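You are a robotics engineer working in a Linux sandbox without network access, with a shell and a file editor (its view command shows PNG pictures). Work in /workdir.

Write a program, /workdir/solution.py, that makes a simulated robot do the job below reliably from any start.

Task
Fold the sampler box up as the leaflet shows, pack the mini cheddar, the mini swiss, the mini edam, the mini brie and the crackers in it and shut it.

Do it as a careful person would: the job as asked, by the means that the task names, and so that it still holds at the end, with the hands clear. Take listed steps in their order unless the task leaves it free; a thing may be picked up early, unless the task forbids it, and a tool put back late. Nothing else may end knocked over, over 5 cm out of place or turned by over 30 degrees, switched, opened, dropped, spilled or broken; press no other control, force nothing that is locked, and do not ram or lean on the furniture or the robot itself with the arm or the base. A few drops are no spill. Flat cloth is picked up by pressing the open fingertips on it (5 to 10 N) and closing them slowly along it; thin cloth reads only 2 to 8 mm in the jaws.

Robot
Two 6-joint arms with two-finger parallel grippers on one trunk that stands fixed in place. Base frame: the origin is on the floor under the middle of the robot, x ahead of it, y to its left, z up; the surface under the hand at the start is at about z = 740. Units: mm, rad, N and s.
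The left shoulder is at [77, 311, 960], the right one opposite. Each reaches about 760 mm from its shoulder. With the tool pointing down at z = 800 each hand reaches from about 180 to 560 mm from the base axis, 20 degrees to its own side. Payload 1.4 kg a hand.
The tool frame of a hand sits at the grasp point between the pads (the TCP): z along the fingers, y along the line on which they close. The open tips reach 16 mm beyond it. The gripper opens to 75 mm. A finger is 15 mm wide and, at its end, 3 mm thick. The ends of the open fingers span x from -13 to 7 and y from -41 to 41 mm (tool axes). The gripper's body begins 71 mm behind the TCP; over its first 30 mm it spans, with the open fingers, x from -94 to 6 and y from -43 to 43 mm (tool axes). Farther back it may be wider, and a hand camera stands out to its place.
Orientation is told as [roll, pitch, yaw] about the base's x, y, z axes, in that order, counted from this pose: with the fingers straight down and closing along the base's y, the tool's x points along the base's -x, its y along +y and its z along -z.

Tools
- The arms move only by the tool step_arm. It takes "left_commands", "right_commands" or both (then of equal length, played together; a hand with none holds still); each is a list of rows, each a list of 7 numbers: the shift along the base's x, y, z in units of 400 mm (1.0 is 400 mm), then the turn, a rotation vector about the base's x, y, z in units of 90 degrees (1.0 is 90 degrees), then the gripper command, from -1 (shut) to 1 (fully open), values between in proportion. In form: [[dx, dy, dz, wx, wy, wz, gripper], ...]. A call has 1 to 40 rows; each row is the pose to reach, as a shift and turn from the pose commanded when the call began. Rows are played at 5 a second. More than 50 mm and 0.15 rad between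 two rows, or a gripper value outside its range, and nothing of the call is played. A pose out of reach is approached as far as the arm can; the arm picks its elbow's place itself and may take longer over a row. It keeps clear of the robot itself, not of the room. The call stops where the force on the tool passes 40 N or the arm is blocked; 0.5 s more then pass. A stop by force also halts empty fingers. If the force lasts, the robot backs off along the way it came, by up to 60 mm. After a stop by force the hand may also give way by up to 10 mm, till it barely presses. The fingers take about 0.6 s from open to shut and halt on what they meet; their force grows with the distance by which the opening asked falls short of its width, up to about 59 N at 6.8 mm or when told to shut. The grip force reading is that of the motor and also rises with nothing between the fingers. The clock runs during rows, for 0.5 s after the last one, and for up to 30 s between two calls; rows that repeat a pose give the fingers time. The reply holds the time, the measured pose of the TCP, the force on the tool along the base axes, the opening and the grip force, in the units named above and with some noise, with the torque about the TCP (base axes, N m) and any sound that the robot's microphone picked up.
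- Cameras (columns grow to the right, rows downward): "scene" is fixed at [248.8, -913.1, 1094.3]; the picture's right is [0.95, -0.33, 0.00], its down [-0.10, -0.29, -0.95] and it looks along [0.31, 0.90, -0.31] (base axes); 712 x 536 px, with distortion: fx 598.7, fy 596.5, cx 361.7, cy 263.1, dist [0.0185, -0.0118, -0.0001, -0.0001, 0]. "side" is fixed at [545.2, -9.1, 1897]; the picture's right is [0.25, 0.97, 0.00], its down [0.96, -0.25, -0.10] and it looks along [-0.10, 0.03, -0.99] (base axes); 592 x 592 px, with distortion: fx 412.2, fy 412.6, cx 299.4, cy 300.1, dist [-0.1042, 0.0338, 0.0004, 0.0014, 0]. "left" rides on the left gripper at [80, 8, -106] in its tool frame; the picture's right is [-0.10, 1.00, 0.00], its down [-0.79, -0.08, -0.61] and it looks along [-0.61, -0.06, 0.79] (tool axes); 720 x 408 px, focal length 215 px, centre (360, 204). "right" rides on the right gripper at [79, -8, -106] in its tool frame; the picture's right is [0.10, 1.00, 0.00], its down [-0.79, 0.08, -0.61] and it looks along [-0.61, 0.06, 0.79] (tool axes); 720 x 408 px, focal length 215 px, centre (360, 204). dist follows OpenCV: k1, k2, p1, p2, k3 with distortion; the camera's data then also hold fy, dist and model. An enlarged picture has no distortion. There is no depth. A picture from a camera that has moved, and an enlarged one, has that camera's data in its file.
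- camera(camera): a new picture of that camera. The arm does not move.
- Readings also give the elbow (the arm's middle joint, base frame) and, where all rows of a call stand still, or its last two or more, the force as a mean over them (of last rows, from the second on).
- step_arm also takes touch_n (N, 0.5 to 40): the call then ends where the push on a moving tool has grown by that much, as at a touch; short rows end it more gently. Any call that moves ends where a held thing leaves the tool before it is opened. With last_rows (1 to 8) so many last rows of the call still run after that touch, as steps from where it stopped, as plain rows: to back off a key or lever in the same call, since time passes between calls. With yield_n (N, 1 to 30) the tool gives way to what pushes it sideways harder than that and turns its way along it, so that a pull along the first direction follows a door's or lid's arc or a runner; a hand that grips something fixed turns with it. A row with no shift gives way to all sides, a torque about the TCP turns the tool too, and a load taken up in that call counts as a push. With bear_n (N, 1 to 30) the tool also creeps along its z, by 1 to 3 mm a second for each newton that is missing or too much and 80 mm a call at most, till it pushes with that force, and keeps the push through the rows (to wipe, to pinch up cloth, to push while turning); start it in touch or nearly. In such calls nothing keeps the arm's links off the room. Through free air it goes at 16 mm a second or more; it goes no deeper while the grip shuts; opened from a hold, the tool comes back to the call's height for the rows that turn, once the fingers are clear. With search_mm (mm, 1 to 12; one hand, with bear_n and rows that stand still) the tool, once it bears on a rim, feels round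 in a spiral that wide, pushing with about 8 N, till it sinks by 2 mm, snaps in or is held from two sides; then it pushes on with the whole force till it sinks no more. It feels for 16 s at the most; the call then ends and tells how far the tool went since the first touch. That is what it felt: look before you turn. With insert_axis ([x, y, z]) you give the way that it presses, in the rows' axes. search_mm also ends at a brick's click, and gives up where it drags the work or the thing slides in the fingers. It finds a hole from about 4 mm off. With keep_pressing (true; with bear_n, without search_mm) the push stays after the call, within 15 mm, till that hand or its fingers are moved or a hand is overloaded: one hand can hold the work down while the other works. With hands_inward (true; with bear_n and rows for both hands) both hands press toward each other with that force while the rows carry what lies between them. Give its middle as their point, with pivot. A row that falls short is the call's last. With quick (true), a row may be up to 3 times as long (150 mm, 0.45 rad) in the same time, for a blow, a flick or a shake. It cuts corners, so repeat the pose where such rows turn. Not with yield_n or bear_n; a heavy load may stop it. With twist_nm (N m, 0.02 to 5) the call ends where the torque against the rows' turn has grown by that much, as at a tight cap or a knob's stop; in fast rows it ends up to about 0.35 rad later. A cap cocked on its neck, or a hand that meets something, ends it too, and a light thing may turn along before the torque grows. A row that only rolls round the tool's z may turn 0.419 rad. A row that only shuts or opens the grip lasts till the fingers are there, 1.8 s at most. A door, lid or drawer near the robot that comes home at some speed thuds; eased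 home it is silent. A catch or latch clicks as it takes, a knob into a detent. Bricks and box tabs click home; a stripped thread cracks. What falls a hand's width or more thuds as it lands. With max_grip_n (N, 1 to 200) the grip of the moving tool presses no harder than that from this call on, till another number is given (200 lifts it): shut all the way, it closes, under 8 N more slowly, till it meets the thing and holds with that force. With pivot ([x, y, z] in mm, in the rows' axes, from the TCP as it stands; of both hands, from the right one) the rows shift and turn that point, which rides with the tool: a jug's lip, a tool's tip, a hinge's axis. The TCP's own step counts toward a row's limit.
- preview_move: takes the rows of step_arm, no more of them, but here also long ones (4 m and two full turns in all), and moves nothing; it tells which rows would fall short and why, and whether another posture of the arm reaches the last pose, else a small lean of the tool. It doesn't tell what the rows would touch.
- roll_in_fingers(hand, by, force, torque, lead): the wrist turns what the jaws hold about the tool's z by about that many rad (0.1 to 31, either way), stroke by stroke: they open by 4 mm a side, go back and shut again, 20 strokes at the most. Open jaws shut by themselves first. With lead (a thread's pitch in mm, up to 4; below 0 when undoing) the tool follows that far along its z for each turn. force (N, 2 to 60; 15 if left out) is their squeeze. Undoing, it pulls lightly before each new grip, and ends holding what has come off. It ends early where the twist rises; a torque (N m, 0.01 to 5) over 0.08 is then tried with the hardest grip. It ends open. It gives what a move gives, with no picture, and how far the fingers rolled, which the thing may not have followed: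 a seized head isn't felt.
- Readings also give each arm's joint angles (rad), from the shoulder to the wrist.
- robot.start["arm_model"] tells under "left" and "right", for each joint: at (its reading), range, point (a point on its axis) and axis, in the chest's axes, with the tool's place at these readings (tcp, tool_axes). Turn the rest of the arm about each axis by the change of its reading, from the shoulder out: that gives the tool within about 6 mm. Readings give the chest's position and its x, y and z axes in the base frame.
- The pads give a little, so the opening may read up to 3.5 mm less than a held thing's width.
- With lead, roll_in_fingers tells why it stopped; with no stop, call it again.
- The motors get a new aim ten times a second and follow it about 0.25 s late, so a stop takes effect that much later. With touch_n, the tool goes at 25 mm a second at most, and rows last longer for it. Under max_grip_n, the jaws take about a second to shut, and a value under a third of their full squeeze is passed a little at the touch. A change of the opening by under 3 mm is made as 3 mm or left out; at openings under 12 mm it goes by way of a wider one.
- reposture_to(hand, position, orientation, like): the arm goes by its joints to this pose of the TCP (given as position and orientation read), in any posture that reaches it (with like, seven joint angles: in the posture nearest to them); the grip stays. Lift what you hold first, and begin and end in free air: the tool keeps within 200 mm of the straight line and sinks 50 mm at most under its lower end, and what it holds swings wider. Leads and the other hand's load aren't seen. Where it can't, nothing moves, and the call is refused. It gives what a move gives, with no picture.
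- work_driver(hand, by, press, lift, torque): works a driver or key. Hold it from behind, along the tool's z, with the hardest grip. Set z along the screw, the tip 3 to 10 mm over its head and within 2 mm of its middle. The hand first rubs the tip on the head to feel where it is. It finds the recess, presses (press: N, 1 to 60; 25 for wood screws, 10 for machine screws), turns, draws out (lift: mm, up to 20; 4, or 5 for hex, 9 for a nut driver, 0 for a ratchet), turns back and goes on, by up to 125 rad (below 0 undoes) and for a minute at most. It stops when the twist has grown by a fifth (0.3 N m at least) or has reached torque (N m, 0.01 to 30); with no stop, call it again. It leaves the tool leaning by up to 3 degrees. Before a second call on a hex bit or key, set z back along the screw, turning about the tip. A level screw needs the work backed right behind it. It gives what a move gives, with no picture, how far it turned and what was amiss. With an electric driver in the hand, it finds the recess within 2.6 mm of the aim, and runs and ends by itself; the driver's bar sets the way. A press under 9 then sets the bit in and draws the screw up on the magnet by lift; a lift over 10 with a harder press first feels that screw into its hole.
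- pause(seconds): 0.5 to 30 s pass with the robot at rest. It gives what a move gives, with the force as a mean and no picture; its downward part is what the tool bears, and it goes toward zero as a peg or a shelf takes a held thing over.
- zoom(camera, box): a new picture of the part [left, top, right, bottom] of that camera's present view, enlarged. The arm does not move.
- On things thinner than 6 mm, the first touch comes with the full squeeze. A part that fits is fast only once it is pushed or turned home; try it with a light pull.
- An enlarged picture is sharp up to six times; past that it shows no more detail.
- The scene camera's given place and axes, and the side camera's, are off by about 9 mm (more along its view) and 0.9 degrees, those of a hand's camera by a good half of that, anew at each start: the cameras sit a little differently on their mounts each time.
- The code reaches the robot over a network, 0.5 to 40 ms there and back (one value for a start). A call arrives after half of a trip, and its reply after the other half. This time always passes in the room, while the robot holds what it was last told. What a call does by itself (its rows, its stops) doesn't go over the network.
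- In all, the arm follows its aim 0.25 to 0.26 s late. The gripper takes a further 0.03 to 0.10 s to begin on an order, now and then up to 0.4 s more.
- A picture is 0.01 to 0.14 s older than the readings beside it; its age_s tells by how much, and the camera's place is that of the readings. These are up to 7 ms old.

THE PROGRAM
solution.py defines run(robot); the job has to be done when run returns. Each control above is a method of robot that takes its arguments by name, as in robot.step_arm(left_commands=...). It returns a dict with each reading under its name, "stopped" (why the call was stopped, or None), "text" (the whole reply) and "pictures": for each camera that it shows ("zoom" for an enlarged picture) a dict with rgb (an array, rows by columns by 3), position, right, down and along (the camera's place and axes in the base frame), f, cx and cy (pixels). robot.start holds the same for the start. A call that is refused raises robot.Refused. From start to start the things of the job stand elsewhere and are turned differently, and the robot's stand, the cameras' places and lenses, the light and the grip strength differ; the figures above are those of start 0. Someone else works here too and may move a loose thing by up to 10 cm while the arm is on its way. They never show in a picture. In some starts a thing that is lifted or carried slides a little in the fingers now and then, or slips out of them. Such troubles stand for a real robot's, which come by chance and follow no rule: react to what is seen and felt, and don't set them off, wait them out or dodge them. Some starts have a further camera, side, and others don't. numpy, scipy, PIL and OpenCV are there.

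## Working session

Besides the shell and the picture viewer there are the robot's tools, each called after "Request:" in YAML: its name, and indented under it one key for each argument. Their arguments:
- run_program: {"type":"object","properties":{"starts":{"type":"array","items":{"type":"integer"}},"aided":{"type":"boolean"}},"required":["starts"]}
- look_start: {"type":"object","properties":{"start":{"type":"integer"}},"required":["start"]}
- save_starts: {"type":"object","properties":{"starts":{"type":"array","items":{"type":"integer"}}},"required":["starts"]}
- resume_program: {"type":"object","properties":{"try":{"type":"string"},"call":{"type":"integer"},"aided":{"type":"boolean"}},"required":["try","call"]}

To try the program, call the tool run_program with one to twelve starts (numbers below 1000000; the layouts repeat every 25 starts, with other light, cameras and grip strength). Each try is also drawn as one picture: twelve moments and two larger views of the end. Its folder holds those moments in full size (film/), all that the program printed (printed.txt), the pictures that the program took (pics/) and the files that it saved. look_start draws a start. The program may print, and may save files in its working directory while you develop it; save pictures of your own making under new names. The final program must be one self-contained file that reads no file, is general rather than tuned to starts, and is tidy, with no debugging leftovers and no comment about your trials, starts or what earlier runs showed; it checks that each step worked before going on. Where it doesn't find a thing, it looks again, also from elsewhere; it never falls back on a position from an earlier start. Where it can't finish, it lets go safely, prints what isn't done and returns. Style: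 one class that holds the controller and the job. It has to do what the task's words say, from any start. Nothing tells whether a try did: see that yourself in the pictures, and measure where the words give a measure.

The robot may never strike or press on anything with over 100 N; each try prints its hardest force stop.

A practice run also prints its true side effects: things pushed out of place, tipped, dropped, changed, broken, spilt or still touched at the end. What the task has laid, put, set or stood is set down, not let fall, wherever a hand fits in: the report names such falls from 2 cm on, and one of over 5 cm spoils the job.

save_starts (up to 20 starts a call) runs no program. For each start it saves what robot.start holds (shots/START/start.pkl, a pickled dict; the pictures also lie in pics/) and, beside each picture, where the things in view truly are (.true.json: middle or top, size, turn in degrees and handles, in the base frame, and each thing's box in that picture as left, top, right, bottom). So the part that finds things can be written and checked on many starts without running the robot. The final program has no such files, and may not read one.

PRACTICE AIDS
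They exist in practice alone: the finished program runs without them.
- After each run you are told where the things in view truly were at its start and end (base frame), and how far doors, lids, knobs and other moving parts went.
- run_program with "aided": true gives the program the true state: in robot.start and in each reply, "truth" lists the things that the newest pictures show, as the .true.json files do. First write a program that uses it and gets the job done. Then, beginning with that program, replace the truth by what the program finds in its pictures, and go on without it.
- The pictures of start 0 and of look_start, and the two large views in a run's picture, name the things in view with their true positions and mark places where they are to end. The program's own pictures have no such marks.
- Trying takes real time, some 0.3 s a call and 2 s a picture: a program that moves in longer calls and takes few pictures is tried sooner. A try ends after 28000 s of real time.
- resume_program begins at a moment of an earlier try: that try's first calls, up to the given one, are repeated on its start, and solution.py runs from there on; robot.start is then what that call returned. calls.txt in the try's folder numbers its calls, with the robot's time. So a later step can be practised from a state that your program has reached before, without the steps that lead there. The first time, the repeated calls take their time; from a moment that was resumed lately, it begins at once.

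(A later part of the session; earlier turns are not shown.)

```bash
cd /workdir; wc -l src/*.py dev/*.py
```

```text
   453 src/geometry.py
   459 src/job.py
   195 src/planner.py
   213 src/rig.py
   197 src/sight.py
   434 src/strokes.py
   489 src/vision.py
    20 dev/band.py
    23 dev/build.py
     8 dev/cf.py
    17 dev/cf2.py
     7 dev/ck.py
   601 dev/core.py
     9 dev/crop.py
    15 dev/d2.py
     8 dev/d3.py
    30 dev/data.py
    31 dev/dry.py
     5 dev/ed.py
    16 dev/el.py
     9 dev/el2.py
    11 dev/el3.py
    13 dev/el4.py
    36 dev/errmodel.py
    22 dev/errmodel2.py
   106 dev/exp.py
    28 dev/f2.py
    19 dev/f3.py
     6 dev/f4.py
    35 dev/feas.py
    14 dev/geo.py
     6 dev/gp.py
    54 dev/handfit.py
    13 dev/hf.py
    26 dev/ident.py
    15 dev/itm0.py
    19 dev/itm1.py
    23 dev/itm2.py
    18 dev/itm3.py
    19 dev/itm4.py
    29 dev/jc.py
   514 dev/job.py
   149 dev/lab.py
    27 dev/lay.py
    92 dev/lib.py
    10 dev/mem.py
    52 dev/model.py
    17 dev/montage.py
    10 dev/mv.py
     5 dev/ob.py
    16 dev/ov.py
   115 dev/pack.py
    20 dev/park.py
     3 dev/pic.py
   236 dev/plan.py
    21 dev/rect.py
    12 dev/sh.py
    17 dev/sm.py
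     5 dev/t1.py
    14 dev/t2.py
     7 dev/t3.py
    11 dev/t4.py
    31 dev/t5.py
    15 dev/t6.py
     9 dev/t7.py
     8 dev/t8.py
    10 dev/t_cal.py
    15 dev/t_core.py
    10 dev/t_edge.py
     8 dev/t_g4.py
    30 dev/t_guard.py
    30 dev/t_guard2.py
    24 dev/t_guard3.py
     5 dev/t_h.py
     9 dev/t_plan.py
    16 dev/t_tips.py
    16 dev/t_w.py
     6 dev/tb.py
    14 dev/tips.py
    25 dev/tk.py
     9 dev/tl.py
    12 dev/truths.py
   164 dev/vision.py
    27 dev/why.py
  5597 total
```

```bash
cd /workdir; cat src/geometry.py
```

```text
import re
from contextlib import suppress
from copy import copy
from functools import partial
from itertools import combinations, islice, product
from types import SimpleNamespace

import cv2
import numpy as np
from scipy.optimize import least_squares
from scipy.spatial import ConvexHull
from scipy.spatial.transform import Rotation

HANDS = ("left", "right")
OTHER = {"left": "right", "right": "left"}
TABLE = 740.0
AHEAD, ACROSS, UP = np.eye(3)
LEVEL = np.array([1.0, 1.0, 0.0])
rad = np.radians


class Setback(Exception):
    """A step did not go as planned."""


class Moved(Setback):
    """The work is not where it was last seen."""


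class Stuck(Exception):
    """The job cannot be finished."""


# ------------------------------------------------------------------ vectors
# Where a batch is worked on at once, a number becomes a column (n, 1) and a vector an array (n, 3).


def vec(*parts):
    return np.concatenate(np.broadcast_arrays(*map(np.atleast_1d, parts)), -1).astype(float)


def dot(a, b):
    return np.sum(a * b, -1, keepdims=True)


def norm(v):
    return np.linalg.norm(v, axis=-1)


def unit(v):
    return v / np.maximum(norm(v), 1e-12)[..., None]


def sin(degrees):
    return np.sin(rad(degrees))


def cos(degrees):
    return np.cos(rad(degrees))


def wrapped(angle):
    return (angle + np.pi) % (2 * np.pi) - np.pi


def ramp(value, low, high):
    return np.clip((value - low) / (high - low), 0, 1)


def turn(v):
    return Rotation.from_rotvec(np.reshape(v, (-1, 3))).as_matrix().reshape(*np.shape(v), 3)


def turn_of(R):
    return Rotation.from_matrix(R).as_rotvec()


def running_turns(R):
    """Rotation vectors of a smooth sequence of rotations, without a jump at half a turn."""
    turns = turn_of(R)
    for i in range(1, len(turns)):
        if norm(turns[i] - turns[i - 1]) > np.pi:
            turns[i] -= 2 * np.pi * unit(turns[i])
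    return turns


def apply(R, v):
    return (R @ np.asarray(v, float)[..., None])[..., 0]


def nearest_rotation(M):
    u, _, vt = np.linalg.svd(M)
    return u @ vt


def angle_about(axis, a, b):
    return np.arctan2(dot(axis, np.cross(a, b)), dot(a, b) - dot(a, axis) * dot(b, axis))


def changed(thing, **fields):
    return SimpleNamespace(**{**vars(thing), **fields})


# ------------------------------------------------------------------ the box and the goods
# A place is (x, y, yaw) on the table. In the box's own frame, x runs across it and y toward the lid.

CARD = 3.0
ITEM_HEIGHT = 22.0
LEAFLET = SimpleNamespace(width=427.0, length=275.0, slope=53.0)


def mirrored(outline, sx, sy=1):
    points = [(sx * x, sy * y) for x, y in outline]
    return points if sx * sy > 0 else points[::-1]


def symmetric(half):
    return half + mirrored(half, -1)


def blank_panels():
    """The panels of the flat blank, each with its parent, a point and the axis of its crease, and its outline."""
    side = [(96.5, -98.2), (149.8, -98.2), (149.8, 98.2), (96.5, 98.2)]
    ear = [(99.7, 98.2), (147.7, 98.2), (147.7, 138.6), (137.5, 158.2), (99.7, 158.2)]
    wing = [(91.8, 161.2), (100.5, 162.8), (109.5, 168.3), (118.8, 178.5), (127.5, 191.5),
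            (136.8, 210), (136.8, 322.5), (91.8, 341.2)]
    inner = [(35.3, -212.6), (39, -215.7), (68, -215.7), (71.7, -212.6), (90.5, -212.6), (93.7, -161.3)]
    panels = {
        "base": (None, (0, 0), (0, 0), symmetric([(96.5, -101.6), (96.5, 101.5)])),
        "front": ("base", (0, -101.6), (-1, 0), symmetric([(98, -154.7), (98, -101.6)])),
        "top": ("front", (0, -154.7), (-1, 0), symmetric([(93.7, -161.3), (94, -154.7)])),
        "inner": ("top", (0, -161.3), (-1, 0), symmetric(inner)),
        "back": ("base", (0, 101.5), (1, 0), symmetric([(96.5, 101.5), (96.5, 154.4)])),
        "lid": ("back", (0, 154.4), (1, 0), symmetric([(92.5, 154.4), (92.5, 347.5)])),
        "flap": ("lid", (0, 347.5), (1, 0), symmetric([(87.3, 347.5), (75.2, 392)])),
    }
    for s, tag in ((1, "+"), (-1, "-")):
        panels["side" + tag] = ("base", (96.5 * s, 0), (0, -s), mirrored(side, s))
        panels["front ear" + tag] = ("side" + tag, (0, -98.2), (-1, 0), mirrored(ear, s, -1))
        panels["back ear" + tag] = ("side" + tag, (0, 98.2), (1, 0), mirrored(ear, s))
        panels["wing" + tag] = ("lid", (91.8 * s, 0), (0, -s), mirrored(wing, s))
    return {name: SimpleNamespace(parent=parent, point=vec(*point, 0), axis=vec(*axis, 0), out=np.cross(UP, vec(*axis, 0)),
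                                  outline=np.array(outline, np.float32))
            for name, (parent, point, axis, outline) in panels.items()}


def prism(outline, grip, skews, turns):
    """The shape of an item that lies flat. The jaws close across it at x = grip, turned by one of the skews."""
    corners = np.array([(x, y, z) for x, y in outline for z in (0, ITEM_HEIGHT)])
    return SimpleNamespace(outline=np.array(outline), corners=corners, height=ITEM_HEIGHT, grip=grip, skews=skews, turns=turns,
                           width=np.ptp(corners[:, 1]) * cos(skews[0]))


def cuboid(length, width):
    return prism(symmetric([(length / 2, -width / 2), (length / 2, width / 2)]), 0.0, (0,), (0, 180))


def wedge(width):
    """A wedge is held between one flank and the opposite corner; by both flanks it would squeeze out."""
    half = [(-37, -6.5), (29, -width / 2), (37, -13.5)]
    return prism(half + mirrored(half, 1, -1), 23.0, (14, -14), (0,))


def on_edge(flat):
    """The shape of an item that has tumbled onto a flank."""
    corners = flat.corners @ (turn(AHEAD * np.pi / 2) @ turn(UP * rad(flat.skews[0]))).T
    low, size = corners.min(0), np.ptp(corners, axis=0)
    return changed(cuboid(*size[:2]), corners=corners - low - size * LEVEL / 2, height=size[2], grip=flat.grip / 3, turns=flat.turns)


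PANELS = blank_panels()
CREASES = list(PANELS)[1:]
SIDES, WINGS = ("side+", "side-"), ("wing+", "wing-")
EARS = ("front ear+", "front ear-", "back ear+", "back ear-")
ROLLED = ("front", "top", "inner")
ITEMS = {"crackers": cuboid(75, 42), "edam": wedge(46), "swiss": wedge(46), "brie": wedge(48), "cheddar": cuboid(66, 40)}


def frame_at(place):
    place = np.asarray(place, float)
    return turn(UP * place[..., 2:3]), place * LEVEL + TABLE * UP


def seen_from(frame, place):
    return (place - frame) @ turn(UP * frame[2])


def placed_on(frame, spot):
    return frame + turn(UP * frame[2]) @ spot


def panel_frames(place, angles):
    """Axes and origin of each panel's mid-plane for crease angles in degrees."""
    axes, origin = frame_at(place)
    frames = {"base": (axes, origin + UP * CARD / 2)}
    for name in CREASES:
        panel = PANELS[name]
        R, t = frames[panel.parent]
        axes = R @ turn(panel.axis * rad(angles[name]))
        frames[name] = (axes, t + (R - axes) @ panel.point)
    return frames


def subtree(name):
    return [name] + [n for child in CREASES if PANELS[child].parent == name for n in subtree(child)]


def rest_angle(folded):
    """The angle to which a crease springs back."""
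    return max(0.0, 0.59 * (folded - 10))


# A block is a cuboid: (axes, middle, half sizes).


def panel_block(name, frame):
    low, high = PANELS[name].outline.min(0), PANELS[name].outline.max(0)
    return frame[0], frame[1] + frame[0] @ np.r_[(low + high) / 2, 0], np.r_[(high - low) / 2, CARD / 2]


def item_corners(item, place):
    axes, origin = frame_at(place)
    return origin + item.corners @ axes.T


def item_blocks(item, margin=1.0):
    (axes, origin), outline = frame_at(item.place), item.outline
    cuts = np.linspace(outline[:, 0].min(), outline[:, 0].max(), 2 if len(outline) == 4 else 6)
    edge = np.array(sorted(map(tuple, outline[outline[:, 1] > 0])))
    return [(axes, origin + axes[:, 0] * (a + b) / 2 + UP * item.height / 2,
             np.r_[(b - a) / 2, np.interp([a, (a + b) / 2, b], *edge.T).max(), item.height / 2] + margin)
            for a, b in zip(cuts, cuts[1:])]


def leaflet_block(place):
    axes, foot = frame_at(place)
    axes = axes @ turn(-ACROSS * rad(LEAFLET.slope))
    return axes, foot + axes @ [LEAFLET.length / 2, 0, -28], vec(LEAFLET.length / 2, LEAFLET.width / 2, 28) + 4


def block_room(block, centres, radii=0.0):
    """Free room between each ball and a block."""
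    axes, middle, half = block
    x, y, z = np.moveaxis(np.abs((centres - middle[..., None, :]) @ axes) - half, -1, 0)
    outside = np.sqrt(np.maximum(x, 0) ** 2 + np.maximum(y, 0) ** 2 + np.maximum(z, 0) ** 2)
    return outside + np.minimum(np.maximum(np.maximum(x, y), z), 0) - radii


# ------------------------------------------------------------------ the arms

DOWN = np.diag([-1.0, 1.0, -1.0])
JOINTS = [0, 1, 3, 4, 5, 6]
TIP = 15.0

# The joints' servos: gain (N m / rad), dead band of friction and its growth with load, flex and play.
GAIN = np.array([80.0, 80.0, 80.0, 10.0, 10.0, 10.0])
BAND = rad([0.38, 0.52, 0.95, 0.78, 0.72, 0.80])
BAND_PER_NM = rad([0.0, 0.10, 0.0, 0.4, 0.6, 0.0])
FLEX_PER_NM = rad([0.06, 0.05, 0.07, 0.6, 0.5, 0.5])
PLAY = rad([0.18, 0.07, 0.03, 0.08, 0.12, 0.11])
HURRY = np.array([0, 0, 0, 0.6, 0.6, 0.6])
STAND_LEAN = rad(-0.8)


def arm_from(model, chest):
    points, axes = np.array(model["point"])[JOINTS] + chest, unit(np.array(model["axis"])[JOINTS])
    return SimpleNamespace(at=np.array(model["at"])[JOINTS], range=np.array(model["range"])[JOINTS], points=points, axes=axes,
                           tcp=np.array(model["tcp"]) + chest, tool=nearest_rotation(np.array(model["tool_axes"]).T),
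                           wrist=points[4] + axes[4] * ((points[5] - points[4]) @ axes[4]),
                           offset=np.zeros(6), stand=(np.eye(3), np.zeros(3)))


def forward(arm, q):
    """Tool place and axes, joint points and joint axes for joint angles of shape (..., 6)."""
    steps = turn((q - arm.at)[..., None] * arm.axes)
    R, t = np.broadcast_to(arm.stand[0], q.shape[:-1] + (3, 3)), arm.stand[1]
    points, axes = [], []
    for i in range(6):
        points.append(R @ arm.points[i] + t)
        axes.append(R @ arm.axes[i])
        R = R @ steps[..., i, :, :]
        t = points[-1] - R @ arm.points[i]
    return R @ arm.tcp + t, R @ arm.tool, np.stack(points, -2), np.stack(axes, -2)


def inverse(arm, p, R):
    """Elbow-up joint angles for poses of the tool, and how far (rad) each stays inside the arm's limits."""
    p, R = (p - arm.stand[1]) @ arm.stand[0], arm.stand[0].T @ R
    normal, foot = arm.axes[1], arm.points[0]
    radial = np.cross(normal, UP)
    wrist = p + R @ (arm.tool.T @ (arm.wrist - arm.tcp))
    swing = angle_about(UP, radial, wrist - foot)
    back = turn(-swing * UP)
    wrist, rest = apply(back, wrist - foot) + foot, back @ R @ arm.tool.T
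    tilt_axis = unit(np.cross(normal, rest @ arm.axes[5])) * np.sign(np.cross(normal, arm.axes[5]) @ arm.axes[4])
    pitch = angle_about(normal, arm.axes[4], tilt_axis)
    rest = turn(-pitch * normal) @ rest
    tilt = angle_about(arm.axes[4], arm.axes[5], rest @ arm.axes[5])
    rest = turn(-tilt * arm.axes[4]) @ rest
    roll = angle_about(arm.axes[5], arm.tool[:, 0], rest @ arm.tool[:, 0])

    def flat(v):
        return dot(v, radial) - 1j * dot(v, UP)

    upper, fore = flat(arm.points[2] - arm.points[1]), flat(arm.points[3] - arm.points[2])
    goal = flat(wrist - arm.points[1]) - flat(arm.wrist - arm.points[3]) * np.exp(1j * pitch)
    cosine = (abs(goal) ** 2 - abs(upper) ** 2 - abs(fore) ** 2) / (2 * abs(upper) * abs(fore))
    bend = np.arccos(np.clip(cosine, -1, 1))
    # The readings can't be trusted with the elbow nearly straight, least of all where the wrist reads too far in.
    least = 0.24 + 1.5 * max(-arm.offset[3], 0)
    elbow = np.maximum(bend, least) - np.angle(fore / upper)
    shoulder = np.angle(goal / (upper + fore * np.exp(1j * elbow)))
    middle = arm.range.mean(1)
    q = middle + wrapped(arm.at + vec(swing * arm.axes[0][2], shoulder, elbow, pitch - shoulder - elbow, tilt, roll) - middle)
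    return q, np.minimum(joint_room(arm, q), np.where(cosine < 1, bend - least, 1 - least - cosine)[..., 0])


def joint_room(arm, q):
    return np.minimum(q - arm.range[:, 0], arm.range[:, 1] - q).min(-1)


def gravity_torque(arm, q):
    p, R, points, axes = forward(arm, q)
    masses = ((1, (points[..., 1, :] + points[..., 2, :]) / 2, 1.47), (2, (points[..., 2, :] + points[..., 3, :]) / 2, 0.98),
              (3, (points[..., 3, :] + points[..., 4, :]) / 2, 0.47), (4, points[..., 5, :], 0.40),
              (5, p + R @ vec(-35, 0, -90), 0.70))
    lever = np.cross(UP, axes)
    return sum(-9.81e-3 * kg * np.sum(lever * (centre[..., None, :] - points), -1) * (np.arange(6) <= link)
               for link, centre, kg in masses)


def push_offsets(arm, q, pushes):
    """How far the joint commands must lead for the tool to give a force (N) and a torque about the TCP (N mm)."""
    p, _, points, axes = forward(arm, q)
    torques = np.cross(p[..., None, :] - points, pushes[..., None, :3]) + pushes[..., None, 3:]
    return np.sum(axes * torques, -1) / 1000 * (1 / GAIN + FLEX_PER_NM)


def finger_balls(side):
    """Balls (x, y, z, radius, side) in the tool's frame that fill a shut finger."""
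    balls = []
    for z in (14, 8, 1, -8, -19, -32, -52):
        r, heel = 1.5 + 0.15 * (15 - z), np.interp(z, [-44, -35, -20, 0, 16], [-95, -62, -40, -20, -7])
        balls += [(x, side * r, z, r, side) for x in np.linspace(heel + r, 7 - r, int((7 - heel) / max(2 * r, 8)) + 1)]
    return balls


HAND_BALLS = np.array(finger_balls(1) + finger_balls(-1) + [(x, y, -78, 22, 0) for x in (-75, -45, -15) for y in (-22, 22)]
                      + [(-45, 0, z, 32, 0) for z in (-110, -145, -180)]
                      + [(15, 0, -122, 12, 0), (45, 0, -122, 12, 0), (87, 0, -117, 22, 0)])
IS_TIP = HAND_BALLS[:, 2] > 0
GUARD_BALLS = np.array([(-45, 0, -166, 35), (-45, 0, -125, 35), (80, 0, -110, 18)]
                       + [(x, y, -80, 30) for x in (-70, -18) for y in (-20, 20)]
                       + [(-5, y, z, 22) for y in (-20, 20) for z in (0, -40)], float)
CHEST = (np.eye(3), vec(-13, 0, 847.5), vec(197, 430, 57.5))


def hand_balls(p, R, gap):
    """Centres (..., n, 3) and radii of balls that fill the hand."""
    local = HAND_BALLS[:, :3] + (gap * HAND_BALLS[:, 4] / 2)[..., None] * ACROSS
    return p[..., None, :] + local @ np.swapaxes(R, -1, -2), HAND_BALLS[:, 3]


def arm_balls(arm, q):
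    """Balls that cover the arm and half the room that it keeps from the other one."""
    p, R, points, axes = forward(arm, q)
    normal, wrist = axes[..., 1, :], points[..., 4, :]
    shoulder, elbow, fore = (points[..., i, :] - normal * dot(points[..., i, :] - wrist, normal) for i in (1, 2, 3))
    crook = elbow + 30 * np.cross(unit(fore - elbow), normal)
    links = ([(shoulder + u * (elbow - shoulder), 56) for u in (0.5, 0.7, 0.85)] + [(elbow, 68), (fore, 54), (wrist, 48)]
             + [(crook + u * (fore - crook), 45) for u in np.arange(0.15, 0.95, 0.15)] + [((fore + wrist) / 2, 48)])
    hand = p[..., None, :] + GUARD_BALLS[:, :3] @ np.swapaxes(R, -1, -2)
    return np.concatenate([np.stack([c for c, _ in links], -2), hand], -2), np.r_[[r for _, r in links], GUARD_BALLS[:, 3]]


def apart(first, second):
    """Free room between two sets of balls."""
    (a, a_radii), (b, b_radii) = first, second
    squares = dot(a, a) + np.swapaxes(dot(b, b), -1, -2) - 2 * a @ np.swapaxes(b, -1, -2)
    return (np.sqrt(np.maximum(squares, 0)) - (a_radii[:, None] + b_radii)).min((-1, -2))


def chest_room(balls):
    return block_room(CHEST, *balls)[..., 3:].min(-1)


# ------------------------------------------------------------------ strokes
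# A stroke is a list of keys. A key's angles are those that the box's creases have when the hand is there.


def key(tip, R, gap, push=0.0, step=6.0, touch=(0, 0), angles=None, couple=0.0, opening=None):
    """A pose on a stroke: the spot touch (tool x, finger -1, 0 or 1) of the fingertips is at tip and pushes."""
    offset, push = vec(touch[0], touch[1] * gap / 2, TIP), push * np.ones(3)
    wrench = np.concatenate(np.broadcast_arrays(push, np.cross(apply(R, offset), push) + couple), -1)
    return SimpleNamespace(tip=tip, R=R, offset=offset, push=wrench, gap=gap, opening=gap if opening is None else opening,
                           step=step, angles=angles or {})


def key_row(k, i):
    """One key, or several, out of a batch."""
    def row(value):
        return value if np.ndim(value) < 2 else value[i, 0] if np.ndim(i) == 0 and value.shape[1] == 1 else value[i]

    fields = {name: row(value) for name, value in vars(k).items() if name not in ("R", "angles")}
    return SimpleNamespace(**fields, R=k.R[i] if k.R.ndim > 2 else k.R, angles={name: row(a) for name, a in k.angles.items()})


def raised(k, height, shift=0.0, step=18.0):
    return changed(k, tip=k.tip + height * UP + shift, step=step)


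def pushing(k, share):
    return changed(k, push=share * k.push)


def hand_axes(closing, lean=0.0, pitch=0.0, flip=1, skew=0.0):
    """Tool axes with the finger flip on the side closing, the hand leaning to that side and pitched to its camera."""
    closing = apply(turn(UP * rad(skew)), unit(closing * LEVEL))
    along = np.cross(UP, closing)
    upright = np.stack(np.broadcast_arrays(flip * along, flip * closing, -UP), -1)
    return turn(along * rad(lean)) @ upright @ turn(-ACROSS * rad(pitch))


def low_corner(pitch):
    """The tool x of the fingertips' lowest spot."""
    return np.interp(pitch, [-4, 4], [-5, 5.5])


def spread(values, weight=0.0, best=0.0):
    """Choices with their costs."""
    return {v: weight * abs(v - best) for v in values}


def merit(margin):
    return 4 * np.minimum(margin, 1) + 0.5 * np.clip(margin - 1, 0, 1.5)


def plan_of(strokes=(), margin=-np.inf, cost=0.0):
    """Strokes that go together; a margin of 1 is enough."""
    return SimpleNamespace(strokes=strokes, margin=margin, score=merit(margin) - cost)


def best_plan(plans):
    return max(plans, key=lambda plan: plan.score, default=plan_of())


def best_alone(strokes):
    return best_plan(plan_of([s], s.margin, s.cost) for s in strokes)


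def step(label, home, plan, action):
    """A step of the job: home is where the box best lies for it, and plan gives the strokes for action."""
    return SimpleNamespace(label=label, home=home, plan=plan, action=action)
```

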